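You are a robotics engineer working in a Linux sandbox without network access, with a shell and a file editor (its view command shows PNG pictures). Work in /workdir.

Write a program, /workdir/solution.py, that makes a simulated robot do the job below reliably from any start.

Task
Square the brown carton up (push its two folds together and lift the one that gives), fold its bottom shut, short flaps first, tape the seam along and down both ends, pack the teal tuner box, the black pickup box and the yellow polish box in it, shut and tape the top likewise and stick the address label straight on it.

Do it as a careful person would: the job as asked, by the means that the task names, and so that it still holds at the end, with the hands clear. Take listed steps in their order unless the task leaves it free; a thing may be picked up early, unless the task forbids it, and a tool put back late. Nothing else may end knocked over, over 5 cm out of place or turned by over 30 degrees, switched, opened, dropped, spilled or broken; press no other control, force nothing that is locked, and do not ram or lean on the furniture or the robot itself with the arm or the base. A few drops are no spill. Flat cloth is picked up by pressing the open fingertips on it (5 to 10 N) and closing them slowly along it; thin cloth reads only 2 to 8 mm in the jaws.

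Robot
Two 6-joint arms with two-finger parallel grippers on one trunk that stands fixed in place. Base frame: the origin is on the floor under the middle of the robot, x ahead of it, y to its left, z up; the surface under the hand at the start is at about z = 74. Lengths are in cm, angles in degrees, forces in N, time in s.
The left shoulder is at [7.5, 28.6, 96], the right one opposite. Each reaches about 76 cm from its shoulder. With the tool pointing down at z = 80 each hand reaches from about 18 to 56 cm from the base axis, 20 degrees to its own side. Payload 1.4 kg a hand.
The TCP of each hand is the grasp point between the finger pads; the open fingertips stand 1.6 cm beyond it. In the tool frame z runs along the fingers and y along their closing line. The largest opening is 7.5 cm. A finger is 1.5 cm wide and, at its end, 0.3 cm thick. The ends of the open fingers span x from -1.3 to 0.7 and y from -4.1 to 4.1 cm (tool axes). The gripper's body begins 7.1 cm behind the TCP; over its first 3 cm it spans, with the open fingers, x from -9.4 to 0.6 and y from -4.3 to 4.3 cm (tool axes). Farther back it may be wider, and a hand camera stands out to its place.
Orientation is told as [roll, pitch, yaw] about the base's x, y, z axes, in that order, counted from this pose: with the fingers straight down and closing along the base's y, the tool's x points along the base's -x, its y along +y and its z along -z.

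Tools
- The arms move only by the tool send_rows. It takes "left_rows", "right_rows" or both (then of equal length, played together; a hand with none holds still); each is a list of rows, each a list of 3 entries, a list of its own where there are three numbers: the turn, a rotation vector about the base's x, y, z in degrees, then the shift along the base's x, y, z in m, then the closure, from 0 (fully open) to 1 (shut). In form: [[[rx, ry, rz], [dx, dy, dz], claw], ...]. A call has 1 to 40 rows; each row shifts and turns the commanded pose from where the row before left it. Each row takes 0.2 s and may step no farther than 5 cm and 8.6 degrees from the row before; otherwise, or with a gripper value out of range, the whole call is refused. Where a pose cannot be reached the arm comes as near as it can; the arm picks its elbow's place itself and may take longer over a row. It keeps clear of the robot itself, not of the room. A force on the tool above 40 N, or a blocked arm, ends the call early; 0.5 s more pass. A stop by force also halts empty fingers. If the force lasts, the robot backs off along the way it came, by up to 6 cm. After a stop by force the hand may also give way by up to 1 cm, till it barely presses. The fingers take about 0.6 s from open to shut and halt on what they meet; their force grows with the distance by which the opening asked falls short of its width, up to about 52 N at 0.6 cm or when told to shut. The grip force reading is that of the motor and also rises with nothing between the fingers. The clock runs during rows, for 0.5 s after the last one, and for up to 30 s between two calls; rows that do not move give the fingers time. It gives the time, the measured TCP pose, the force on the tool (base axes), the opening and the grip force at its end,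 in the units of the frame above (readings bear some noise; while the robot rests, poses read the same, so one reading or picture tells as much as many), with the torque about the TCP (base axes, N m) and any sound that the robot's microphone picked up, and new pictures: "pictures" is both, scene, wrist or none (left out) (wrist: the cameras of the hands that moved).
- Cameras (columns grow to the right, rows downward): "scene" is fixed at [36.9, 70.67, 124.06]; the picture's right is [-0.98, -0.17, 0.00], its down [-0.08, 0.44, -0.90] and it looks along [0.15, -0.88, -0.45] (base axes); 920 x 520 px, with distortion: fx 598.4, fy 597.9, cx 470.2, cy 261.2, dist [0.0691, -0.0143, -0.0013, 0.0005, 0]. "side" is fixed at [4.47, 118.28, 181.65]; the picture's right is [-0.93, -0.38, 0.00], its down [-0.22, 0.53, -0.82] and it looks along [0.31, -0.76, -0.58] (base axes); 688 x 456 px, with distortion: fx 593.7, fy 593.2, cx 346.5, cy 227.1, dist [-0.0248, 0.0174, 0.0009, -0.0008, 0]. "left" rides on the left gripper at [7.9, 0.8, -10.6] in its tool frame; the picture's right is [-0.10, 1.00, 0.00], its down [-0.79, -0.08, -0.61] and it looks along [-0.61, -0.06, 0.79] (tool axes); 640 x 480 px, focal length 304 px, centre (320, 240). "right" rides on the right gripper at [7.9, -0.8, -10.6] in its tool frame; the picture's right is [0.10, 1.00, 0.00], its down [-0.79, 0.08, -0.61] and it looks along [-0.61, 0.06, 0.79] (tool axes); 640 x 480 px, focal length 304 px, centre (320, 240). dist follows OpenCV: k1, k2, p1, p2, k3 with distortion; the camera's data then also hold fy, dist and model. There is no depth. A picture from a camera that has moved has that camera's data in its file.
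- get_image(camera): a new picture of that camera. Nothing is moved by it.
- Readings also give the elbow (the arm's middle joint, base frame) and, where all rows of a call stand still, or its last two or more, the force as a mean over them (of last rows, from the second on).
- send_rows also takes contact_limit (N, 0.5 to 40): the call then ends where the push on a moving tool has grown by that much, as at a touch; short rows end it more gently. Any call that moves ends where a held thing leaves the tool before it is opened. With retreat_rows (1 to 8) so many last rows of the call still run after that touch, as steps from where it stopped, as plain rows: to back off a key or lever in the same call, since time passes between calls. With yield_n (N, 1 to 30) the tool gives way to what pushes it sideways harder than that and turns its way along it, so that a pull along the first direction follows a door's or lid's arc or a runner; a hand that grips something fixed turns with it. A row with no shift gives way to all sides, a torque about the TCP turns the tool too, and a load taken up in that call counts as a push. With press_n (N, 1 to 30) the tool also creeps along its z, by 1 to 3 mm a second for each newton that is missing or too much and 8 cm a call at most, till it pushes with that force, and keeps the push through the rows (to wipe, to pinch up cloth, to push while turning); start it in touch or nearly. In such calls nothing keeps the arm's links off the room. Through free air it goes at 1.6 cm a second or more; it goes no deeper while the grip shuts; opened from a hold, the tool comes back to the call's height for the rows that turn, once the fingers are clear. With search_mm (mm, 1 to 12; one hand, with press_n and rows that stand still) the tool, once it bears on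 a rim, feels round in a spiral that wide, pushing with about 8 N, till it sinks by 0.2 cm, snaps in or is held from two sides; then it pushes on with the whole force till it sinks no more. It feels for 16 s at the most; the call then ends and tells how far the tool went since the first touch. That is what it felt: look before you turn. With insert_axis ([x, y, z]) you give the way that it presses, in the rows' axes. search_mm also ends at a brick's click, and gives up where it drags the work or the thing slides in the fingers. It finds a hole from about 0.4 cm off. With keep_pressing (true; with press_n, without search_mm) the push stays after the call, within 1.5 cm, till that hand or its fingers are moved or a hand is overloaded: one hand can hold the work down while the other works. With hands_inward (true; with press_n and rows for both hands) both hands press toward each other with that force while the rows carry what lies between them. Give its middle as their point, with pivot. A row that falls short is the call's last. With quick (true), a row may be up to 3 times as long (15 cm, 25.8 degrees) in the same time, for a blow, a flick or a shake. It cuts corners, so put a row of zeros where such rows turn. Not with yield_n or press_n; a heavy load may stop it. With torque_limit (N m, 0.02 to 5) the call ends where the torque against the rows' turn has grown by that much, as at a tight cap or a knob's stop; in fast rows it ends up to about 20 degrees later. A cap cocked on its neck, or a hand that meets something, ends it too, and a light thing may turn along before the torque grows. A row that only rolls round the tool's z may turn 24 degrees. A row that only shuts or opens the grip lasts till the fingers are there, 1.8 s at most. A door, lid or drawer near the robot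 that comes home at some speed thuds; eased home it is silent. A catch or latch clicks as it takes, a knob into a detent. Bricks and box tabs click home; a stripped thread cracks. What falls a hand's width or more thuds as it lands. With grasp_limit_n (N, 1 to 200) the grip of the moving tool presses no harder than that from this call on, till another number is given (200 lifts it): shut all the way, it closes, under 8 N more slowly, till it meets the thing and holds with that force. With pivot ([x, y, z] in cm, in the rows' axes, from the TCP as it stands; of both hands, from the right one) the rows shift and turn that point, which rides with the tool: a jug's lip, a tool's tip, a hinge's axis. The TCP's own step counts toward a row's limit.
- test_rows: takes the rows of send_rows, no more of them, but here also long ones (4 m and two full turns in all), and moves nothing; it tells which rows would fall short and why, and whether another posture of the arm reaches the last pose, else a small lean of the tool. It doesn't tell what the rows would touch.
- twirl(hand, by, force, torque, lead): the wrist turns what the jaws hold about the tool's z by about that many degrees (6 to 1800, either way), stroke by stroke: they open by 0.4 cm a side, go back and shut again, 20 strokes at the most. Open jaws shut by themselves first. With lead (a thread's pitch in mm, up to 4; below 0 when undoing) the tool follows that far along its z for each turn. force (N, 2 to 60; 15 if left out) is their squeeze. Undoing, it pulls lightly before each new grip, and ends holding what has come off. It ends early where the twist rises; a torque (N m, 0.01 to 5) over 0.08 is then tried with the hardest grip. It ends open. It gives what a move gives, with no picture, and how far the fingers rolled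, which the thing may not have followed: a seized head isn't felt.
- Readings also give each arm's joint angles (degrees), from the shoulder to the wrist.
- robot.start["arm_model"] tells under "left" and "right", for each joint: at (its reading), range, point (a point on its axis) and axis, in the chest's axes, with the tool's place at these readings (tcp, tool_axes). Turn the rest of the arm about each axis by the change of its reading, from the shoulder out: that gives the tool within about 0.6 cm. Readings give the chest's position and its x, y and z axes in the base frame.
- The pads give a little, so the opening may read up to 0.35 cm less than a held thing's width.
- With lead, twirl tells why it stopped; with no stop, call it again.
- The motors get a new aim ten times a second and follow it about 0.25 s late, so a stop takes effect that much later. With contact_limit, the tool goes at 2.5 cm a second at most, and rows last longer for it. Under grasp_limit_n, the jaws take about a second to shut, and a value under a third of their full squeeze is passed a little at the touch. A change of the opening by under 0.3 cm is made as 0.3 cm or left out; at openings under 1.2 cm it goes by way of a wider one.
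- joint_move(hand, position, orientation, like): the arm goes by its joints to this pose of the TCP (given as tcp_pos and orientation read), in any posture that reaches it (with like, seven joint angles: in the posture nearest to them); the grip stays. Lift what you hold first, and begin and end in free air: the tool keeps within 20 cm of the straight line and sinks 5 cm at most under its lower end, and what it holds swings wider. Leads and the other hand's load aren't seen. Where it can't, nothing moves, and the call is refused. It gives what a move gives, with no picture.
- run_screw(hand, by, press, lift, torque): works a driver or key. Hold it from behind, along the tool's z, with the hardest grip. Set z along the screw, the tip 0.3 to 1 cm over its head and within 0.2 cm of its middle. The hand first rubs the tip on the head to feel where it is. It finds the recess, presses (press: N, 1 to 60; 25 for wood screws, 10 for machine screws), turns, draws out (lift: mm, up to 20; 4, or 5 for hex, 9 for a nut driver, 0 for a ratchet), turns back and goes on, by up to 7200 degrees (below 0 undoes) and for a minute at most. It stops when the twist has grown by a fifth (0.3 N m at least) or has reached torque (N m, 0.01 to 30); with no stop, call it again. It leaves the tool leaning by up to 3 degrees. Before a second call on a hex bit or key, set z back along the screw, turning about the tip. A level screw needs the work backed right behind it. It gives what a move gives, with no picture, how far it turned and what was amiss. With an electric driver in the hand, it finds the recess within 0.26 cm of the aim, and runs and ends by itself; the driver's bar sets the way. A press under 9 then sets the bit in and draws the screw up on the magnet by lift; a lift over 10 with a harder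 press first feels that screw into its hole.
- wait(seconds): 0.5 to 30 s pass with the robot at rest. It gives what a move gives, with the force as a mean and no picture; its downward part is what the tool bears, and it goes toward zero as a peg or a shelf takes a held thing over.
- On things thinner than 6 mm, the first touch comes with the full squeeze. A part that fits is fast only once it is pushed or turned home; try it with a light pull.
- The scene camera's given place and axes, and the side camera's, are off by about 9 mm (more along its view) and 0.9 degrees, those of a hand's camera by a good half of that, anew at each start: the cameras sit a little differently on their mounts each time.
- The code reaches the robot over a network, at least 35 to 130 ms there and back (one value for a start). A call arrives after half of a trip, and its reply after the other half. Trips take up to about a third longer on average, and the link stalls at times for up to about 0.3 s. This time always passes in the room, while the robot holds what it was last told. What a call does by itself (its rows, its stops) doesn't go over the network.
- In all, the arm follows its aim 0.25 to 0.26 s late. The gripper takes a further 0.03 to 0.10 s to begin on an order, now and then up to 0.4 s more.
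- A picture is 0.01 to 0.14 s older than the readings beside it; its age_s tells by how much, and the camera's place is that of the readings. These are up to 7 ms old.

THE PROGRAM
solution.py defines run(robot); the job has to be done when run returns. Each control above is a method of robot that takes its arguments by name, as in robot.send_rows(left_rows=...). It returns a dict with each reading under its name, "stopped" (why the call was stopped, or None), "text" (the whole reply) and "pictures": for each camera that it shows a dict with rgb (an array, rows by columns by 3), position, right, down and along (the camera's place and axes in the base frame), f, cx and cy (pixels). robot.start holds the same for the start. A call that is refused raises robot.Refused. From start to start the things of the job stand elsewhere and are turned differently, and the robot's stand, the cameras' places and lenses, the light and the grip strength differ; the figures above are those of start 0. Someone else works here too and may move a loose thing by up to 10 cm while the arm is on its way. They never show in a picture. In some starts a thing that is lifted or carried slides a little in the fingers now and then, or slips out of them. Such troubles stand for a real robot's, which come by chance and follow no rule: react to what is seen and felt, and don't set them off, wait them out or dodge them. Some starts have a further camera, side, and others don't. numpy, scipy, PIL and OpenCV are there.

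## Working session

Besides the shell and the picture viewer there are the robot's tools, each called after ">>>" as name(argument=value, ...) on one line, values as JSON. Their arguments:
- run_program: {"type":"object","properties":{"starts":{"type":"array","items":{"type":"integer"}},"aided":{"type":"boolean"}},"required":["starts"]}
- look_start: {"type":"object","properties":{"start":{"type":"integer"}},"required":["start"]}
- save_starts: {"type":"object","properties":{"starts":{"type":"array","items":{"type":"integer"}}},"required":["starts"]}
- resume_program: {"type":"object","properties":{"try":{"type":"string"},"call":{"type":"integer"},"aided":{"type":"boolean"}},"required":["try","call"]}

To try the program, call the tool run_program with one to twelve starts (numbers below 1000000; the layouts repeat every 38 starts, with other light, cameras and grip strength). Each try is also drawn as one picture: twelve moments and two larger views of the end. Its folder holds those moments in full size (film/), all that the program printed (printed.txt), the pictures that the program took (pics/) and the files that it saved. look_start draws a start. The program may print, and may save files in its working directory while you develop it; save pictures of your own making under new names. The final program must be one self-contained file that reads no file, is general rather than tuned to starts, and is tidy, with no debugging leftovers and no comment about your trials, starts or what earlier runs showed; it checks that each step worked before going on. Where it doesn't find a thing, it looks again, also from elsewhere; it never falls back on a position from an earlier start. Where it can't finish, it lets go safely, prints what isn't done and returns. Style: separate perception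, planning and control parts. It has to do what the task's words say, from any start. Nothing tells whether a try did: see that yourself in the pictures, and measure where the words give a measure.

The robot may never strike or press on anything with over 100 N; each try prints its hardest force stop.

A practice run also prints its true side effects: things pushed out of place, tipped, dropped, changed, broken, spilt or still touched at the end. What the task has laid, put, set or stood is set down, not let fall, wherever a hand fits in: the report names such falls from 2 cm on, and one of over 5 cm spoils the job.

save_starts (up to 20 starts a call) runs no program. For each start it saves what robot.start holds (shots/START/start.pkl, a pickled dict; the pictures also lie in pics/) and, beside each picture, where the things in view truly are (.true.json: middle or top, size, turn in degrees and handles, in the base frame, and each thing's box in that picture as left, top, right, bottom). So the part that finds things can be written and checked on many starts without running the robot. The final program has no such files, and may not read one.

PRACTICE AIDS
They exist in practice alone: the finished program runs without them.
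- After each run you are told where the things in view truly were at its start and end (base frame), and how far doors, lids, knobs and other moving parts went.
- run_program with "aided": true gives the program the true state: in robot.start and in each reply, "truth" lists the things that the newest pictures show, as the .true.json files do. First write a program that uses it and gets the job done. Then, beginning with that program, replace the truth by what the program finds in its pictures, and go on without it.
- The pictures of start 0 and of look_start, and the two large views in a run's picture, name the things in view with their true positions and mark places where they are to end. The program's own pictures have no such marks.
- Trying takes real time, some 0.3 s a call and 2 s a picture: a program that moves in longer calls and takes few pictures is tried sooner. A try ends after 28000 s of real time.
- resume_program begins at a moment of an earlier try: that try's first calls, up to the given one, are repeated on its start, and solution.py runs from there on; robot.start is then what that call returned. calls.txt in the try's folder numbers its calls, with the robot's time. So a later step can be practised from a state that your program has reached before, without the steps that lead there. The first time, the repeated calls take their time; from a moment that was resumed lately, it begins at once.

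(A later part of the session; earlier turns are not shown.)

```bash
cd /workdir && cat src/h9_job.py src/h3_taping.py
```

```text
# ---------------------------------------------------------------- the job

class Job:
    def __init__(self, robot):
        self.eyes = Eyes(Arms(robot, Room()))
        self.arms, self.room = self.eyes.arms, self.eyes.room
        self.squaring, self.carrying, self.folding = Squaring(self.eyes), Carrying(self.eyes), Folding(self.eyes)
        self.taping, self.packing, self.labelling = Taping(self.eyes), Packing(self.eyes), Labelling(self.eyes)
        self.bench = self.gun_home = self.taped = None

    def do(self, step, tries=3):
        """Does a step; after a mishap the hands let go, and it is begun again from what is seen then."""
        for attempt in range(tries):
            try:
                return step(again=attempt > 0)
            except Exception:
                self.let_go()
                if attempt == tries - 1:
                    raise

    def let_go(self):
        """Takes the hands clear of the work, and sets down what they carry. Flaps that they held may spring up."""
        arms = self.arms
        self.packing.back_out()
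        for hand in SIDE:
            arms.come_off(hand)
        if self.eyes.carton and CARTON not in self.eyes.places:
            self.eyes.expect(self.eyes.carton)
        for hand in ("right", "left") * 2:
            try:
                if hand == "left" and arms.load[hand] is not None:
                    self.taping.lay_down()
                arms.rest(hand)
            except Trouble:
                arms.come_off(hand)

    def look_round(self, again):
        self.eyes.survey()
        self.bench, self.gun_home = plan_work_place(self.room, self.eyes.table, OPEN_HEIGHT), self.eyes.places[GUN]

    def square_up(self, again):
        self.squaring.true_up(self.squaring.square() if CARTON in self.eyes.places else self.eyes.frame)

    def stand_up(self, again):
        eyes = self.eyes
        if again:
            eyes.inspect(standing_forms(OPEN_HEIGHT, UPRIGHT) + LYING_FORMS, eyes.frame.toward(self.bench, 0.5))
        if not eyes.carton.stands:
            self.carrying.stand_up(self.bench)
        self.carrying.shift(self.bench)

    def fold(self, again):
        if again:
            self.eyes.standing(*FLAP_STATES)
            if self.eyes.flaps[1].max() < BENT:
                self.carrying.shift(self.bench)
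        self.folding.fold()

    def tape(self, again):
        if again:
            if self.arms.load["left"] is not None:
                self.taping.lay_down()
            self.eyes.standing(HALF_SHUT, SHUT)
            self.carrying.lift_to(self.bench, HALF_SHUT, SHUT)
            if GUN not in self.room.blocks:
                self.eyes.note(GUN, self.eyes.seek(GUN))
        else:
            self.arms.sounds.clear()
            self.taped = np.zeros(sum(TAPE_CELLS), bool)
        aside = self.folding.hold_down("rip" in self.arms.sounds)
        first, last = self.taping.tape(aside)
        self.taping.lay_down()
        self.taped = self.eyes.tape(self.taped | np.repeat((first, False, last), TAPE_CELLS))
        if not self.taped.all():
            raise Trouble("the tape does not lie along the whole seam and down both ends")
        self.eyes.shut()

    def turn_over(self, again):
        if again:
            self.eyes.inspect(TURNING_FORMS, self.bench)
        self.bench = plan_work_place(self.room, self.eyes.table, SHUT_HEIGHT)
        if not self.eyes.carton.upright:
            self.carrying.turn_over(self.bench)
        self.carrying.shift(self.bench)

    def pack(self, again):
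        if again:
            self.eyes.standing(UPRIGHT)
            for name in [name for name in BOXES if name in self.eyes.places][:1]:
                self.eyes.note(name, self.eyes.seek(name))
        for name in BOXES:
            self.packing.pack(name)
        self.eyes.standing(UPRIGHT)
        self.carrying.lift_to(self.bench, UPRIGHT)

    def label(self, again):
        eyes, labelling = self.eyes, self.labelling
        spot = None
        if again and not labelling.held:
            eyes.standing(SHUT)
            eyes.shut()
            spot = eyes.label()
        if spot is None:
            self.arms.rest("left")
            if not labelling.held:
                labelling.peel()
            spot = labelling.lay()
        labelling.press(spot)
        spot = eyes.label()
        if spot is None or abs(wrap(spot.yaw - eyes.carton.pose.yaw, 180)) > 8:
            raise Trouble("the label does not lie straight on the carton")

    def tidy_up(self, again):
        self.taping.put_back(self.gun_home)
        for hand in SIDE:
            self.arms.rest(hand)


def run(robot):
    job = Job(robot)
    steps = [("finding the things", job.look_round), ("squaring the carton up", job.square_up), ("standing it on end", job.stand_up),
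             ("folding its bottom", job.fold), ("taping its bottom", job.tape), ("turning it over", job.turn_over),
             ("packing the boxes", job.pack), ("folding its top", job.fold), ("taping its top", job.tape),
             ("sticking the label on", job.label), ("putting the tape gun back", job.tidy_up)]
    for k, (name, step) in enumerate(steps):
        try:
            job.do(step)
        except Exception as trouble:
            print(f"Stopped while {name}: {trouble}. Not done: {', '.join(name for name, _ in steps[k:])}.")
            return
    print("The carton is packed, taped and labelled.")


# ---------------------------------------------------------------- control: the tape gun

HANDLE_GAP = (1.4, 2.6)
GUN_PLAY = (1.3, 11.0)
ROLLER_GIVE = 1.0


class Taping(Skill):
    """Works the tape gun with the left hand."""

    held = TAPING_GRASP

    def grasp(self, over, around):
        """Shuts the jaws on the handle, unless the gun no longer lies where it did. Returns whether they hold it."""
        arms = self.arms
        arms.travel("left", over)
        if not self.eyes.stays(GUN, "left"):
            return False
        arms.move({"left": around}, 1.5)
        arms.settle("left")
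        arms.grip("left", 0.0, grasp_limit_n=FULL_GRIP)
        if not self.holds():
            self.let_go(around, over)
        return self.holds()

    def holds(self):
        return HANDLE_GAP[0] < self.arms.gap("left") < HANDLE_GAP[1]

    def let_go(self, around, over):
        self.arms.move({"left": around}, rest=2)
        self.arms.move({"left": over}, 1.5)

    def swing(self, aims, goal):
        """Drags the lying gun to a pose. Returns whether it did."""
        if not self.grasp(*aims[:2]):
            return False
        self.arms.move({"left": aims[3:-2]}, 1.5)
        self.let_go(*aims[-2:])
        self.eyes.note(GUN, goal)
        self.eyes.refresh(GUN, "left")
        return True

    def pick_up(self):
        """Turns the gun on the table till it can be taken as taping needs it, and grips it."""
        for _ in range(7):
            parks, gun = plan_parks(self.room, self.eyes.table), self.eyes.places[GUN]
            ease = taking_ease(self.room, gun)
            plan = ease < min(0.8, taking_ease(self.room, parks[0]) - 0.7) and plan_swing(self.room, gun, parks, self.arms.posture("right"))
            if plan:
                self.swing(*plan)
            elif ease < -0.6:
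                raise Trouble("there is no room to take the tape gun")
            elif self.grasp(*taking_aims(gun)):
                self.carry(TAPING_GRASP)
                return self.room.blocks.pop(GUN)
        raise Trouble("the hand does not get hold of the tape gun")

    def put_back(self, home):
        """Drags the gun back to where it lay at first, or as near to that as there is room for."""
        for _ in range(4):
            gun = self.eyes.places[GUN]
            if np.less(gun.gap(home), (2.5, 12)).all():
                return
            goals = [home @ Pose((x, y, 0)) for x, y in ((0, 0), (0, 1.5), (-1.5, 0), (1.5, 0), (0, -1.5))]
            plan = plan_swing(self.room, gun, goals, self.arms.posture("right"))
            if plan:
                self.swing(*plan)
        raise Trouble("there is no room for it")

    def sits(self, gripped):
        """Notes how the gun has slid in the jaws since a view of it. Returns whether it can still be worked with."""
        slip = self.eyes.slip(gripped)
        self.carry(TAPING_GRASP @ slip.inv())
        aims = sum(taping_strokes(self.eyes.carton, self.held).values(), [])
        return self.holds() and np.less(slip.gap(Pose()), GUN_PLAY).all() and min(aim.margin("left") for aim in aims) > 0

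    def bring(self):
        """Takes the gun to the carton's right wall. If it slips on the way, it is laid down and taken anew."""
        arms = self.arms
        for _ in range(6):
            try:
                self.pick_up()
                gripped = arms.look("left")
                arms.move({"left": arms.aim["left"].away(Z * 7)}, 1.2)
                if self.sits(gripped):
                    arms.travel("left", taping_strokes(self.eyes.carton, self.held)["near"][0])
                    if self.sits(gripped):
                        return
            except Halted:
                arms.come_off("left")
            if arms.load["left"] is None:
                self.eyes.refresh(GUN, "left")
            else:
                self.lay_down()
        raise Trouble("the tape gun keeps slipping in the hand")

    def carry(self, grasp):
        self.held, self.arms.load["left"], self.arms.weight["left"] = grasp, gun_load(grasp), (GUN_WEIGHT, grasp.inv()(GUN_MIDDLE))

    def lay_down(self):
        """Lays the gun on the table. If it has slid far in the jaws, the table sets it level again."""
        arms, parks = self.arms, plan_parks(self.room, self.eyes.table)
        ways = [(k / 10 + share, share, gun) for k, gun in enumerate(parks) for share in (0, 0.5, 1)]
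        _, share, park = min(ways, key=lambda way: way[0] + 10 * (taking_ease(self.room, way[2], self.held.toward(TAPING_GRASP, way[1])) < 0.3))
        over, around = taking_aims(park, self.held.toward(TAPING_GRASP, share))
        arms.travel("left", over.changed(gap=0.0))
        arms.settle("left")
        arms.move({"left": around.changed(gap=0.0, push=-Z * 3)}, 0.8)
        arms.unload("left")
        self.let_go(around, over)
        self.eyes.note(GUN, park)
        self.eyes.refresh(GUN, "left")

    def stroke(self, aims, strict=True):
        """Takes the roller through some aims, the right hand bracing the carton. Returns whether tape was heard to unroll."""
        arms, earlier = self.arms, len(self.arms.sounds)
        braces = [arms.aim["right"].changed(push=bracing(aim.push)) for aim in aims]
        arms.move({"left": aims, "right": braces}, 0.7)
        if strict and np.linalg.norm(arms.miss("left")) > 2.8:
            raise Trouble("the roller has left its track")
        return "rip" in arms.sounds[earlier:]

    def tape(self, aside):
        """Tapes the seam while the right hand holds the flaps down; aside are its aims for making way.
        Returns for each end whether the tape was heard to stick all the way there."""
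        holding = self.arms.pose("right").p
        self.bring()
        arms, strokes = self.arms, taping_strokes(self.eyes.carton, self.held)
        if np.linalg.norm(arms.pose("right").p - holding) > 0.7:
            raise Trouble("the carton has been pushed off its place")
        arms.settle("left", within=0.4)
        arms.move({"left": strokes["near"]}, 1.0)
        arms.settle("left")
        first = [self.stroke(strokes[name]) for name in ("start", "up")]
        strokes = taping_strokes(self.follow(), self.held)
        self.stroke(strokes["over"])
        arms.settle("left", within=0.25)
        for name in ("land", "on"):
            self.stroke(strokes[name])
        arms.move({"right": aside}, 1.0)
        for name in ("along", "beyond"):
            self.stroke(strokes[name])
        arms.settle("left", within=0.25)
        last = [self.stroke(strokes[name]) for name in ("meet", "down")]
        self.cut(strokes)
        arms.move({"right": aside[-2]}, 1.5)
        return all(first), all(last)

    def follow(self):
        """Notes how far the carton has slid away from the roller that presses on its right wall, and returns it."""
        carton = self.eyes.carton
        slid = max(0.0, self.arms.miss("left") @ carton.pose.R[:, 0] - ROLLER_GIVE)
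        return self.eyes.expect(Carton(carton.pose @ Pose(X * slid), 0, carton.below), SHUT_HEIGHT)

    def cut(self, strokes):
        """Tips the blade on to the tape till it is heard to part."""
        for name in ("cut", "cut again", "cut again"):
            self.stroke(strokes[name], strict=False)
            if [sound for sound in self.arms.sounds if sound in ("rip", "snap")][-1:] != ["rip"]:
                return
```

```bash
cd /workdir
cat cover.sh; ./cover.sh; cat src/f2_gun.py
```

```text
#!/bin/bash
# per layout: results of the recent runs
cd /workdir; for f in runs/09[3-9]_*/log.txt runs/1*/log.txt; do [ -f $f ] || continue; r=${f#runs/}; r=${r%%/*}; s=${r##*start}; grep -q "== look_round" $f || continue; echo "$((s%38)) ${r%%_*}$(grep -q '== end' $f && echo + || echo -)"; done | sort -n -s -k1,1 | awk '{a[$1]=a[$1]" "$2} END{for(i=0;i<38;i++) printf "%d:%s; ", i, a[i]; print ""}'
0: 097+; 1: 098+; 2: 097+; 3: 098+; 4: 099+; 5: 099+; 6: 099+; 7: 099-; 8: 098+; 9: 098-; 10: 099+; 11: 099+; 12: 097+; 13: 099+; 14: 099+; 15: 099-; 16: 095+; 17: 095+ 097- 098+; 18: 098- 099+; 19: 095- 096+; 20: 095- 096+; 21: 096- 097- 098-; 22: 095+; 23: 095+; 24: 095+; 25: 095+; 26: 095+; 27: 095+; 28: 097- 098-; 29: 097+; 30: 096+; 31: 096+; 32: 096+; 33: 096+; 34: 096- 097- 098+; 35: 096- 097+; 36: 096- 097+; 37: 098+; 


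# ---------------------------------------------------------------- planning: the tape gun

def handle_grasp(along, pitch, camera):
    """The tool's pose in the gun's frame, with the hand's camera toward the nose (1) or the handle's end (-1)."""
    return Pose((along, HANDLE_Y, -0.5), tool_axes(turn(Y, -pitch) @ -Z, X * camera))


TAPE_FORCE = 8.0
GUN_TILT = 7.0
TAPING_GRASP = handle_grasp(-6.0, 0, 1)
PARKS = [Pose((x, y, TABLE_Z + GUN_WIDTH / 2), turn(Z, heading)) @ Pose(-ROLL)
         for x, y, heading in itertools.product(range(32, 41, 2), range(22, 33, 2), (25, 32, 39, 46, 53))]


def gun_load(grasp):
    return placed(GUN_BALLS, grasp.inv())


def swing_poses(start, goal, count=6):
    """Poses of the lying gun on the way from one pose to another, turning about its roll."""
    hub = Pose(ROLL)
    return [(start @ hub).toward(goal @ hub, k / (count - 1)) @ hub.inv() for k in range(count)]


def swing_options(poses):
    for camera, gap, along, pitch in itertools.product((-1, 1), (6.0, 4.0), (-7.5, -9.0, -10.5, -13.5), (20, 10, 0, -10, -20, -30)):
        aims = [Aim(pose @ handle_grasp(along, pitch, camera), gap=0.0) for pose in poses]
        first, last = aims[0].changed(gap=gap), aims[-1].changed(gap=gap)
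        yield (abs(pitch) / 40 + abs(along + 9) / 10 + (camera > 0) + (gap < 5),
               [first.away(Z * 6), first] + aims + [last, last.away(Z * 6)])


def plan_swing(room, start, goals, other):
    """The left hand's aims that drag the lying gun to the first of some poses that it can be brought to, and that pose; or None."""
    for goal in goals:
        poses = swing_poses(start, goal)
        spaces = [room.space(pose(GUN_BALLS[:, :3]), [GUN]) for pose in poses]
        if min(spaces[1:]) < min(2.0, spaces[0]):
            continue
        touched = [[block.on(pose) for block in GUN_BLOCKS[:2]] for pose in poses[:1] * 2 + poses + poses[-1:] * 2]
        aims = room.rank("left", swing_options(poses), other, ignore=(GUN, "table"), touched=touched, least=0.1, enough=2.0)[1]
        if aims:
            return aims, goal
    return None


def taking_aims(gun, grasp=TAPING_GRASP):
    around = Aim(gun @ grasp, gap=6.0)
    return [around.away(Z * 6), around]


def taking_ease(room, gun, grasp=TAPING_GRASP):
    return min(room.ease("left", aim, ignore=(GUN, "table")) for aim in taking_aims(gun, grasp))


def park_worth(room, table, gun):
    """How well the gun lies on the table, clear of other things, and to hand for taping."""
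    place = min(room.space(gun(GUN_BALLS[:, :3]), [GUN]) - 2.1, -table.distances(gun(GUN_MIDDLE) - Z * 10) - 1.5)
    return place if place < 0 else min(place, taking_ease(room, gun))


def plan_parks(room, table):
    """The poses in which the gun may lie for the left hand to take it up for taping, the best first."""
    return sorted(PARKS, key=lambda gun: np.linalg.norm(gun(ROLL)[:2] - (36, 28)) / 30 - park_worth(room, table, gun))[:12]


def gun_on(carton, along, height, handle, tilt):
    """The gun with its roller at a place over the seam, its handle raised by an angle from the way it goes and tilted to the left."""
    nose = turn(Y, -handle) @ -X
    axes = carton.pose.R @ turn(X, -tilt) @ np.column_stack([nose, np.cross(Y, nose), Y])
    return Pose(carton.pose(along, 0, height) - axes @ ROLLER, axes)


def roller_aim(carton, grasp, along, height, handle, ahead=0.0, up=0.0):
    """The left hand's aim that puts the roller at a place over the seam and presses it ahead and up.
    Beside the right wall the gun leans away from the other arm."""
    gun = gun_on(carton, along, height, handle, np.interp(along, (-10, -1), (GUN_TILT, 0)))
    return Aim(gun @ grasp, carton.pose.R @ vec(ahead, 0, up), grasp.inv()(ROLLER), 0.0)


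def taping_strokes(carton, grasp=TAPING_GRASP):
    """The aims of the strokes that lay the tape up the right wall, along the seam and down the left wall, and cut it.
    The gun comes to a high carton from the side, under the other arm, and to a low one from above, clear of the robot's chest."""
    end, top, press = WALL_HALF[0] + CARD / 2 + ROLLER_RADIUS, SHUT_HEIGHT + ROLLER_RADIUS, TAPE_FORCE
    coming = [(-end - 3, 0.6, 88)] if carton.below == OPEN_HEIGHT else [(-end - 2.5, 6.5, 88), (-end - 1.0, 3.0, 88)]
    strokes = {"near": coming + [(-end - 0.6, 0.6, 88)],
               "start": [(-end, 0.6, 88, press)],
               "up": [(-end, 0.2, 88, press), (-end, 4.4, 88, press)],
               "over": [(-end - 0.4, 4.4, 88), (-end - 0.4, top + 1.5, 88), (-9.3, top + 1.2, 88)],
               "land": [(-9.3, top, 88), (-9.3, top, 88, 0, -press)],
               "on": [(-6.8, top, 86, 0, -press - 1)],
               "along": [(-1, top, 68, 0, -press - 1), (5, top, 52, 0, -press), (9.9, top, 42, 0, -press)],
               "beyond": [(9.9, top + 0.7, 42), (end + 0.9, top + 0.7, 38), (end + 0.8, 4.2, 36)],
               "meet": [(end, 4.2, 36), (end, 4.2, 36, -press)],
               "down": [(end, 0.3, 36, -press)],
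               "cut": [(end, -0.7, 38, -4), (end, -0.7, 58, -4), (end + 3, -0.2, 52)],
               "cut again": [(end + 0.5, 0.3, 46), (end, 0.3, 46, -5), (end, 0.3, 62, -5), (end + 3, 0.3, 52)]}
    return {name: [roller_aim(carton, grasp, *station) for station in stations] for name, stations in strokes.items()}


def bracing(push):
    """The push of the hand on the flaps that keeps the carton in place against the roller's."""
    return -Z * (HOLD_FORCE + 0.6 * np.linalg.norm(push[:2])) - push * vec(0.65, 0.65, 0)


def gun_sweep(strokes, *names):
    return Sweep([aim.posture("left", gun_load(TAPING_GRASP)) for name in names for aim in strokes[name]])


def rank_hold(room, carton, far):
    """The ease with which the right hand holds the flaps down, clear of the gun's first strokes, and its aims for that."""
    strokes, stations = taping_strokes(carton), hold_stations(far)
    touched = [carton.blocks(90, np.add(angles, 8)) for _, angles, _ in stations[:1] + stations + stations[-1:]]
    others = [None] * len(stations) + [gun_sweep(strokes, "near", "up", "over", "on"), gun_sweep(strokes, "on")]
    return room.rank("right", hold_options(carton, stations), others, ignore=[CARTON], touched=touched, least=0.0, enough=2.5)


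def plan_hold(room, carton, far):
    """The right hand's aims that hold the flaps down and those that make way, clear of the left hand's strokes with the gun."""
    strokes, hold = taping_strokes(carton), rank_hold(room, carton, far)[1]
    if hold is None or min(aim.margin("left") for aims in strokes.values() for aim in aims) < 3:
        raise Trouble("the carton stands where it cannot be taped")
    others = [gun_sweep(strokes, "on")] * 2 + [gun_sweep(strokes, "along", "beyond", "down", "cut")]
    return hold[:-1], hold[-1:] + room.choose("right", aside_options(carton, hold[-1]), others, ignore=[CARTON], least=0.0, enough=3.0)


WORK_PLACES = ((43.5, -1, 38), (41, -1, 38), (41, 2, 38), (43.5, -4, 36), (43.5, 2, 41), (41, 5, 39), (39.5, 2, 39), (39.5, -1, 39),
               (41, 0.5, 41), (41, -0.5, 42), (40.3, 0.5, 42))
FOLDING_DRIFT = Pose((-1.2, 0, 0), turn(Z, -2))


def plan_work_place(room, table, below):
    """The level frame at which a carton of some height is folded and taped: well on the table, with room to take the gun,
    for its strokes and for the hand that holds the flaps."""
    def worth(frame):
        carton, folded = standing(frame, below), standing(frame @ FOLDING_DRIFT, below)
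        then, aims = room.having(CARTON, [carton.hull(SHUT_HEIGHT)]), sum(taping_strokes(carton).values(), [])
        return min(min(room.clearance(aim.posture("left", gun_load(TAPING_GRASP)), ignore=(GUN, CARTON, "table")) for aim in aims),
                   room.space(outline(carton.hull()), [CARTON]) / 2 + 0.5, -table.distances(frame.p - Z * 19) - 8.5,
                   max(park_worth(then, table, gun) for gun in PARKS) + 0.5, rank_hold(room, folded, 48)[0] + 0.7, 2.0)

    return max((Pose((x, y, TABLE_Z), turn(Z, heading)) for x, y, heading in WORK_PLACES), key=worth)
```

```bash
cd /workdir && cat src/f_plan.py src/x_dev.py; cat exp/e41.py exp/all.py
```

```text
# ---------------------------------------------------------------- planning: room for the arms

JOINT_STIFFNESS = vec(330, 380, 400, 18, 11.5, 11.5)
JOINT_GIVE = np.degrees(1 / JOINT_STIFFNESS) + GEAR_GIVE
BODY = [Block(Pose((-1, 0, 86)), (37.6, 120, 8.4)), Block(Pose((0, 0, 100)), (12, 12, 120))]
WAY_LOW, WAY_HIGH = vec(-90, -50, 30, -85, 6, -114), vec(130, 114, 171, 85, 174, 114)


class Trouble(Exception):
    """A step could not be done."""


class Halted(Trouble):
    """An arm was stopped, or lost what it held."""


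class Aim:
    """Where a tool is to be, with what force one of its points is to push there, and how wide its jaws stand."""

    def __init__(self, pose, push=(0, 0, 0), point=FINGERTIP, gap=None):
        self.pose, self.push, self.point, self.gap = pose, np.array(push, float), np.array(point, float), gap

    @classmethod
    def at(cls, place, axes, point=FINGERTIP, push=(0, 0, 0), gap=None):
        return cls(Pose(place - axes @ point, axes), push, point, gap)

    @property
    def place(self):
        return self.pose(self.point)

    def changed(self, **parts):
        return Aim(**{**vars(self), **parts})

    def away(self, shift):
        """The same aim, shifted and pushing on nothing."""
        return self.changed(pose=self.pose.shifted(shift), push=(0, 0, 0))

    def closed_on_point(self, gap):
        """The same aim with the jaws narrower, the finger that has its point staying in place."""
        return Aim.at(self.place, self.pose.R, self.point - Y * np.sign(self.point[1]) * (self.gap - gap) / 2, self.push, gap)

    def toward(self, other, s):
        def between(a, b):
            return a + s * (b - a)

        gap = other.gap if self.gap is None or other.gap is None else between(self.gap, other.gap)
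        return Aim.at(between(self.place, other.place), self.pose.toward(other.pose, s).R, between(self.point, other.point),
                      between(self.push, other.push), gap)

    def posture(self, hand, load=None):
        return Posture(hand, inverse(hand, self.pose), self.gap or 0.0, load)

    def margin(self, hand):
        """Degrees by which the joints stay inside their ranges, also with what they have to be commanded on for the push."""
        margin = joint_margin(hand, self.pose)
        if margin < 0 or not self.push.any():
            return margin
        q = inverse(hand, self.pose)
        q = q + joint_torques(hand, q, self.push, self.place) * JOINT_GIVE
        return min(margin, (q - JOINT_LOW).min() + 3, (JOINT_HIGH - q).min() + 3)


def mirrored(hand, x, y, z, roll, pitch, yaw, gap=None):
    """An aim that is given for the right hand, for either hand."""
    s = -SIDE[hand]
    return Aim(Pose((x, s * y, z), from_rpy((s * roll, pitch, s * yaw))), gap=gap)


REST = {hand: mirrored(hand, 30, -32, 104, 0, -20, 0) for hand in SIDE}


class Room:
    """The obstacles round the arms, and free ways between them."""

    def __init__(self):
        self.blocks = {"table": [Block(Pose((60, 0, TABLE_Z - 20)), (200, 200, 40))]}
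        self.things, self.random = dict(THINGS), np.random.default_rng(0)

    def put(self, name, pose):
        self.blocks[name] = [block.on(pose) for block in self.things[name].blocks]

    def size(self, name):
        """Length, width and height of a box as it lies."""
        return self.things[name].blocks[0].size

    def tipped(self, name):
        """A box that has rolled on to its next face."""
        return box_thing(name, self.size(name)[[0, 2, 1]])

    def having(self, name, blocks):
        """Another room, in which one thing takes up other blocks."""
        room = Room()
        room.things, room.blocks = self.things, {**self.blocks, name: blocks}
        return room

    def bound(self, table, leaflet, gun):
        """Notes the wall at the table's right end, the instruction board, and the other work that lies beyond the tape gun."""
        near, right, _ = table.corners()[0]
        beyond = Pose((near + 33, gun.p[1] + 59, TABLE_Z))
        self.blocks["surroundings"] = [Block(Pose((50, right - 21, 100)), (200, 40, 200)), Block(beyond, (66, 100, 8)),
                                       Block(leaflet @ LEAFLET.pose @ Pose(X * 3), LEAFLET.size + X * 6),
                                       Block(beyond @ LEAFLET.pose @ Pose(X * 3), (6, 100, 30))]

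    def obstacles(self, ignore=()):
        return [block for name, blocks in self.blocks.items() if name not in ignore for block in blocks]

    def space(self, points, ignore=()):
        """Least distance of some points from what stands on and about the table."""
        return float(min(block.distances(points).min() for block in self.obstacles(("table", *ignore)) + BODY))

    def gaps(self, posture, ignore=(), touched=()):
        """The distances of an arm from the obstacles and from itself. Fingertips may meet touched blocks."""
        points, radii = posture.outline[:, :3], posture.outline[:, 3]
        gaps = [(block.distances(points) - radii).min() for block in self.obstacles(ignore)]
        body = min((block.distances(points) - radii).min() for block in BODY)
        for block in touched:
            distances = block.distances(points) - radii
            distances[:len(FINGER_TAPER)] = np.where(FINGER_TAPER > 10, 10, distances[:len(FINGER_TAPER)] * FINGER_TAPER)
            gaps.append(distances.min())
        return gaps + [min(body + 1.0, 8 * body + 1.0), ball_gap(posture.front, posture.upper_arm) - 1.5]

    def clearance(self, posture, other=None, ignore=(), touched=()):
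        return float(min(self.gaps(posture, ignore, touched) + ([] if other is None else [ball_gap(posture.bulk, other.bulk)])))

    def ease(self, hand, aim, other=None, load=None, ignore=(), touched=()):
        """How well an arm takes an aim: its clearance in cm, or less where a joint nears its end."""
        reach = aim.margin(hand) / 5
        if reach < 0.6:
            return reach - 5
        room = self.clearance(aim.posture(hand, load), other, ignore, touched)
        return min(reach, room, 3.0) + 0.05 * min(reach, 7.0) + 0.05 * min(room, 6.0)

    def rank(self, hand, options, others=None, load=None, ignore=(), touched=None, least=0.8, enough=4.0):
        """Of options (penalty, aims in a list or in named stages) the one that the arm takes with most ease: that ease and its aims."""
        best, chosen = -math.inf, (-math.inf, None)
        for penalty, stages in options:
            worst, aims = enough, sum(stages.values(), []) if isinstance(stages, dict) else stages
            for k in sorted(range(len(aims)), key=lambda k: -abs(2 * k - len(aims))):
                if worst - penalty <= best or worst < least:
                    break
                other = others[k] if isinstance(others, list) else others
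                worst = min(worst, self.ease(hand, aims[k], other, load, ignore, touched[k] if touched else ()))
            if worst - penalty > best and worst >= least:
                best, chosen = worst - penalty, (worst, stages)
        return chosen

    def choose(self, hand, options, *others, **conditions):
        aims = self.rank(hand, options, *others, **conditions)[1]
        if aims is None:
            raise Trouble(f"the {hand} hand has no room to work")
        return aims

    def route(self, hand, start, goal, gap, other, load=None, ignore=()):
        """Joint angles of the corners of a free way from start to goal; it keeps a margin, less so near its ends,
        and a wider one from the other arm."""
        def room_at(q):
            posture = Posture(hand, q, gap, load)
            return vec(*self.gaps(posture, ignore), ball_gap(posture.bulk, other.bulk) * 0.45)

        def free(a, b, margin):
            count = int(np.abs(b - a).max() / 3) + 1
            for k in sorted(range(1, count + 1), key=lambda k: -(k & -k)):
                q = a + (b - a) * k / count
                if (room_at(q) < np.minimum(margin, np.minimum(*(have + margin / 30 * np.abs(q - end).max() for end, have in ends)))).any():
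                    return False
            return True

        ends = [(q, room_at(q)) for q in (start, goal)]
        for _, have in ends:
            have[:-1] = np.minimum(have[:-1], max(have[:-1].min(), 0.4))
            have -= 0.2
        for margin in (2.5, 1.4, 0.6):
            way = self.explore(hand, start, goal, functools.partial(free, margin=margin))
            if way:
                return way
        raise Trouble(f"no free way for the {hand} arm")

    def explore(self, hand, start, goal, free):
        """Grows a tree of free steps from each end till they meet."""
        if free(start, goal):
            return [goal]
        trees = [[(start, None)], [(goal, None)]]
        for attempt in range(1000):
            tree, facing = trees[attempt % 2], trees[1 - attempt % 2]
            if attempt % 4 < 2:
                node = tree[self.random.integers(len(tree))]
                target = inverse(hand, forward(hand, node[0]).shifted(self.random.normal((0, 0, 5), 4)))
            else:
                target = start + (goal - start) * self.random.random() + self.random.normal(size=6) * (15 + attempt / 20)
                node = min(tree, key=lambda item: np.linalg.norm(item[0] - target))
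                target = node[0] + (target - node[0]) * self.random.choice((0.3, 1.0))
            if (np.clip(target, WAY_LOW, WAY_HIGH) != target).any() or not free(node[0], target):
                continue
            tree.append((target, node))
            nearest = min(facing, key=lambda item: np.linalg.norm(item[0] - target))
            if free(target, nearest[0]):
                way = self.branch(tree[-1])[::-1] + self.branch(nearest)
                return self.shortened(way[::-1] if attempt % 2 else way, free)[1:]
        return None

    @staticmethod
    def branch(node):
        return [node[0]] + (Room.branch(node[1]) if node[1] else [])

    @staticmethod
    def shortened(way, free):
        for _ in range(5):
            k = 1
            while k < len(way) - 1:
                nearer = (2 * way[k] + way[k - 1] + way[k + 1]) / 4
                if free(way[k - 1], way[k + 1]):
                    del way[k]
                    continue
                if free(way[k - 1], nearer) and free(nearer, way[k + 1]):
                    way[k] = nearer
                k += 1
        return way


# ---- development helpers (not part of the final program)
import resource, time, pickle, os, sys, traceback
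np.set_printoptions(precision=1, suppress=True, linewidth=200)
_LOG = open("log.txt", "w")
def log(*a):
    print(*[round(float(x), 2) if isinstance(x, (float, np.floating)) else x for x in a], file=_LOG, flush=True)
_KINDS = {c.__name__: c for c in (Pose, Block, Drum, Aim, ArmModel, Carton)}
def plain(o):
    if type(o).__name__ in _KINDS: return {"__k": type(o).__name__, **{k: plain(v) for k, v in vars(o).items()}}
    if isinstance(o, dict): return {k: plain(v) for k, v in o.items()}
    if isinstance(o, (list, tuple)): return type(o)(plain(v) for v in o)
    return o
def unplain(o):
    if isinstance(o, dict) and "__k" in o:
        r = object.__new__(_KINDS[o["__k"]]); vars(r).update({k: unplain(v) for k, v in o.items() if k != "__k"}); return r
    if isinstance(o, dict): return {k: unplain(v) for k, v in o.items()}
    if isinstance(o, (list, tuple)): return type(o)(unplain(v) for v in o)
    return o
def _data(o): return {k: plain(v) for k, v in vars(o).items() if k not in ("robot", "room", "arms", "eyes", "reply", "random", "views", "things") and not isinstance(v, Skill) and not callable(v) or isinstance(v, Pose)}
def _parts(job): return dict(job=job, arms=job.arms, room=job.room, eyes=job.eyes, **{k: v for k, v in vars(job).items() if isinstance(v, Skill)})
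class Spy:
    def __init__(s, robot):
        s.robot, s.start, s.Refused, s.n, s.truth, s.arms, s.wall, s.offset = robot, robot.start, robot.Refused, 0, {}, None, None, np.zeros(3)
        s.take(robot.start); s.dump = open("replies.pkl", "wb"); s.shots = open("shots.pkl", "wb"); s.pics = 0
    def take(s, r):
        for t in r.get("truth", []) or []:
            s.truth[t["name"]] = dict(t, n=s.n)
            if t["name"].endswith("wall"): s.axis = np.array(t["axis"]); s.wall = round(180 - t["now"], 1) if "back" in t["name"] else t["now"]
    def get_image(s, **k):
        r = s.robot.get_image(**k); s.n += 1; s.take(r); return r
    def wait(s, **k):
        s.n += 1; return s.robot.wait(**k)
    def send_rows(s, **k):
        r = s.robot.send_rows(**k); s.n += 1; s.take(r)
        pickle.dump((s.n, {a: b for a, b in r.items() if a != "pictures"}, dict(s.truth)), s.dump); s.dump.flush()
        line = f"#{s.n} t{r['t']:.0f}"
        for h in SIDE:
            if h + "_rows" in k:
                P = s.arms.models[h].tool(np.delete(np.array(r[h + "_joint angles"], float), 2))
                line += f" {h[0]} {P(FINGERTIP)} F{np.linalg.norm(r[h + '_force']):.0f} g{r[h + '_finger_gap']}"
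        extra = [l[:160] for l in r["text"].split("\n") if l and not l.startswith(("t:", "left_", "right_", "chest", "left joints", "right joints", "truth", "stops so far"))]
        log(line, "w", s.wall, r["stopped"] or "", *extra)
        return r
    def carton(s):
        c = s.truth["brown carton"]; ey = -unit(s.axis); ex = turn(Z, c["yaw"]) @ X; ex = unit(ex - ey * (ex @ ey)); ez = np.cross(ex, ey)
        w = math.radians(s.wall)
        return Pose(np.array(c["centre"]) + s.offset + ez * (0.17 + 8 * math.sin(w)) + ex * 8 * math.cos(w), np.column_stack([ex, -ez, ey]))
    def state(s, cam="scene"):
        if cam: s.get_image(camera=cam)
        T = s.truth
        if "brown carton" not in T or s.wall is None: return
        K = s.carton(); now = lambda end: [round(T.get(f"brown carton {w} {end} flap", {}).get("now", -99)) for w in ("left", "right", "front", "back")]
        log("   TRUE", K.p, round(K.yaw % 180, 1), "up", round(math.degrees(math.acos(np.clip(K.R[2, 2], -1, 1)))), "wall", s.wall, "B", now("bottom"), "T", now("top"))
def watch(cls, name, after=None, before=None):
    f = getattr(cls, name)
    def g(self, *a, **k):
        if before: before(self, *a, **k)
        r = f(self, *a, **k)
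        if after: after(self, r, *a, **k)
        return r
    setattr(cls, name, g)
def watch_fn(name, after):
    f = globals()[name]
    def g(*a, **k):
        t = time.process_time(); r = f(*a, **k); after(r, time.process_time() - t, *a, **k); return r
    globals()[name] = g
TRUE_NAMES = {CARTON: ("brown carton", 0, 360), GUN: ("red tape gun", 0, 360), LABEL: ("address label", 90, 360), **{n: (n, 0, 180) for n in BOXES}}
def rig(robot, resume=None):
    spy = Spy(robot); job = Job(spy); spy.arms = job.arms
    if resume:
        state = pickle.load(open("/workdir/runs/" + resume + ".pkl", "rb")); spy.n, spy.offset = state["n"], state["offset"]; spy.truth = {**state["truth"], **spy.truth}
        for k, o in _parts(job).items(): vars(o).update(unplain(state.get(k, {})))
    def shot(arms, v, *a, **k):
        pickle.dump(dict(n=spy.n, hand=v.hand, readings=v.readings, gap=v.gap, balls=v.balls, f=v.f, centre=v.centre, errors=arms.models[v.hand].errors,
                         jpg=cv2.imencode(".png", v.rgb)[1] if spy.n < 0 else None, truth=dict(spy.truth), offset=spy.offset), spy.shots); spy.shots.flush()
    watch(Arms, "look", shot)
    def noted(eyes, r, name, pose):
        tn, dy, per = TRUE_NAMES[name]; t = spy.truth.get(tn)
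        if t: log("   note", name, pose.p[:2], round(pose.yaw), "err", (pose.p - t["centre"] - spy.offset)[:2], round(wrap(pose.yaw - t["yaw"] - dy, per), 1))
    watch(Eyes, "note", noted)
    watch(Eyes, "slip", lambda eyes, r, v: log("   slip", r.p, round(r.gap(Pose())[1], 1), "roller", (TAPING_GRASP @ r @ TAPING_GRASP.inv())(ROLLER) - ROLLER))
    watch(Eyes, "label", lambda eyes, r: log("   label seen", r and (eyes.carton.pose.inv()(r.p), round(wrap(r.yaw - eyes.carton.pose.yaw, 180), 1))))
    def surveyed(eyes, r):
        d = [eyes.places[n].p - spy.truth[t[0]]["centre"] for n, t in TRUE_NAMES.items() if t[0] in spy.truth]
        if d: spy.offset = np.median(d, axis=0) * (1, 1, 0)
        log("   offset", spy.offset, "table", eyes.table.corners()[0, :2], [np.round(m.errors[:6], 1) for m in eyes.arms.models.values()])
    watch(Eyes, "survey", surveyed)
    watch_fn("find_leaflet", lambda r, t, views, table: pickle.dump((dict(leaflet=(r.p, r.R), table=table.corners()[0, :2]), spy.truth), open("world.pkl", "wb")))
    def fitted(r, t, forms, guess, views, *a):
        K = r[1].pose; log("   SEEN", K.p, round(K.yaw % 180, 1), "shear", r[1].shear, r[2].astype(int).ravel(), "agree", r[3], "views", len(views), "cpu", t); spy.state(None)
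    watch_fn("fit_carton", fitted)
    def mishap(job):
        e = sys.exc_info()[1]; log("!  MISHAP", e, [f"{f.name}:{f.lineno}" for f in traceback.extract_tb(e.__traceback__)[1:]]); spy.state()
    watch(Job, "let_go", before=mishap)
    watch(Eyes, "tape", lambda eyes, r, *a: (log("   TAPE", np.max(CONTRASTS, axis=0).round(2).tolist(), "views", len(CONTRASTS)), CONTRASTS.clear()))
    CONTRASTS = []; watch_fn("tape_contrasts", lambda r, t, *a: CONTRASTS.append(r))
    watch(Fit, "agreement", lambda fit, r, pose: spy.n > 45 and len(fit.shape.spots) and log("   agree", np.round(np.array(r) * 100)))
    return spy, job
TRIES = 3
def play(spy, job, steps):
    for step in steps.split():
        pickle.dump(dict({k: _data(o) for k, o in _parts(job).items()}, n=spy.n, offset=spy.offset, truth=spy.truth), open(f"{step}.pkl", "wb"))
        log("==", step, "from call", spy.n, "cpu", round(time.process_time()), "MB", resource.getrusage(0).ru_maxrss // 1024)
        try: job.do(getattr(job, step.rstrip("2")), TRIES)
        except Trouble as e:
            log("!! TROUBLE", e, [f"{f.name}:{f.lineno}" for f in traceback.extract_tb(e.__traceback__)[1:]]); print("trouble in", step, e); spy.state(); return False
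        except Exception:
            log(traceback.format_exc()); raise
    pickle.dump(dict({k: _data(o) for k, o in _parts(job).items()}, n=spy.n, offset=spy.offset, truth=spy.truth), open("end.pkl", "wb"))
    log("== end from call", spy.n, "cpu", round(time.process_time())); print("all done"); return True
ALL = "look_round square_up stand_up fold tape turn_over pack fold2 tape2 label tidy_up"
DETAIL = False
def hooks(spy, job):
    watch(Squaring, "spread", lambda s, r: (log("   spread", r), spy.state()))
    watch_fn("plan_clamp", lambda r, t, *a: log("   clamp", *[np.round(10 * unit(a[3].push) @ a[3].pose.R) for a in r[0].values()], "->", r[1].pose.p[:2], round(r[1].pose.yaw), "cpu", t))
    watch_fn("plan_shift", lambda r, t, room, c, places: log("   shift", r[0], c.pose.p[:2], round(c.pose.yaw), "->", r[2].pose.p[:2], round(r[2].pose.yaw), "tool z", r[1]["about"][0].pose.R[:, 2], "cpu", t))
    watch_fn("plan_standing_up", lambda r, t, room, c, goal: log("   rear", r[0], c.pose.p[:2], round(c.pose.yaw + 180), "->", r[2].pose.p[:2], round(r[2].pose.yaw), "tool z", r[1]["about"][0].pose.R[:, 2], "cpu", t))
    watch_fn("plan_swing", lambda r, t, *a: r and log("   swing", r[1](ROLL)[:2], round(r[1].yaw), "cpu", t))
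    watch_fn("rank_hold", lambda r, t, room, c, far: r[1] and sys._getframe(2).f_code.co_name == "plan_hold" and log("   hold ease", r[0], "lean", round(math.degrees(math.acos(-r[1][-2].pose.R[2, 2])))))
    watch_fn("plan_work_place", lambda r, t, *a: log("   bench", r.p[:2], round(r.yaw), "cpu", t))
    for name in ("span", "far_flap", "near_flap", "hold_down"):
        watch(Folding, name, lambda s, r, *a, name=name: (log("   after", name, *[s.arms.miss(h) for h in SIDE]), spy.state()))
    watch(Taping, "stroke", lambda s, r, aims, **k: (log("   stroke miss", s.eyes.carton.pose.R.T @ s.arms.miss("left"), "R", s.eyes.carton.pose.R.T @ s.arms.miss("right"), "felt", s.eyes.carton.pose.R.T @ s.arms.felt("left")), spy.state() if DETAIL else 0))
    watch(Packing, "put_in", lambda s, r, name, aims: name in spy.truth and log("   in carton", name, s.eyes.carton.pose.inv()(spy.truth[name]["centre"] + spy.offset), spy.truth[name].get("tilt")))
    def label(s, r, *a):
        spy.get_image(camera="scene"); t = spy.truth.get("address label"); K = s.eyes.carton.pose
        if t: log("   label", K.inv()(t["centre"] + spy.offset), wrap(t["yaw"] + 90 - K.yaw, 180), t.get("tilt"))
    for name in ("peel", "lay", "press"): watch(Labelling, name, label)
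def run(robot):
    spy, job = rig(robot); hooks(spy, job); play(spy, job, ALL)
```

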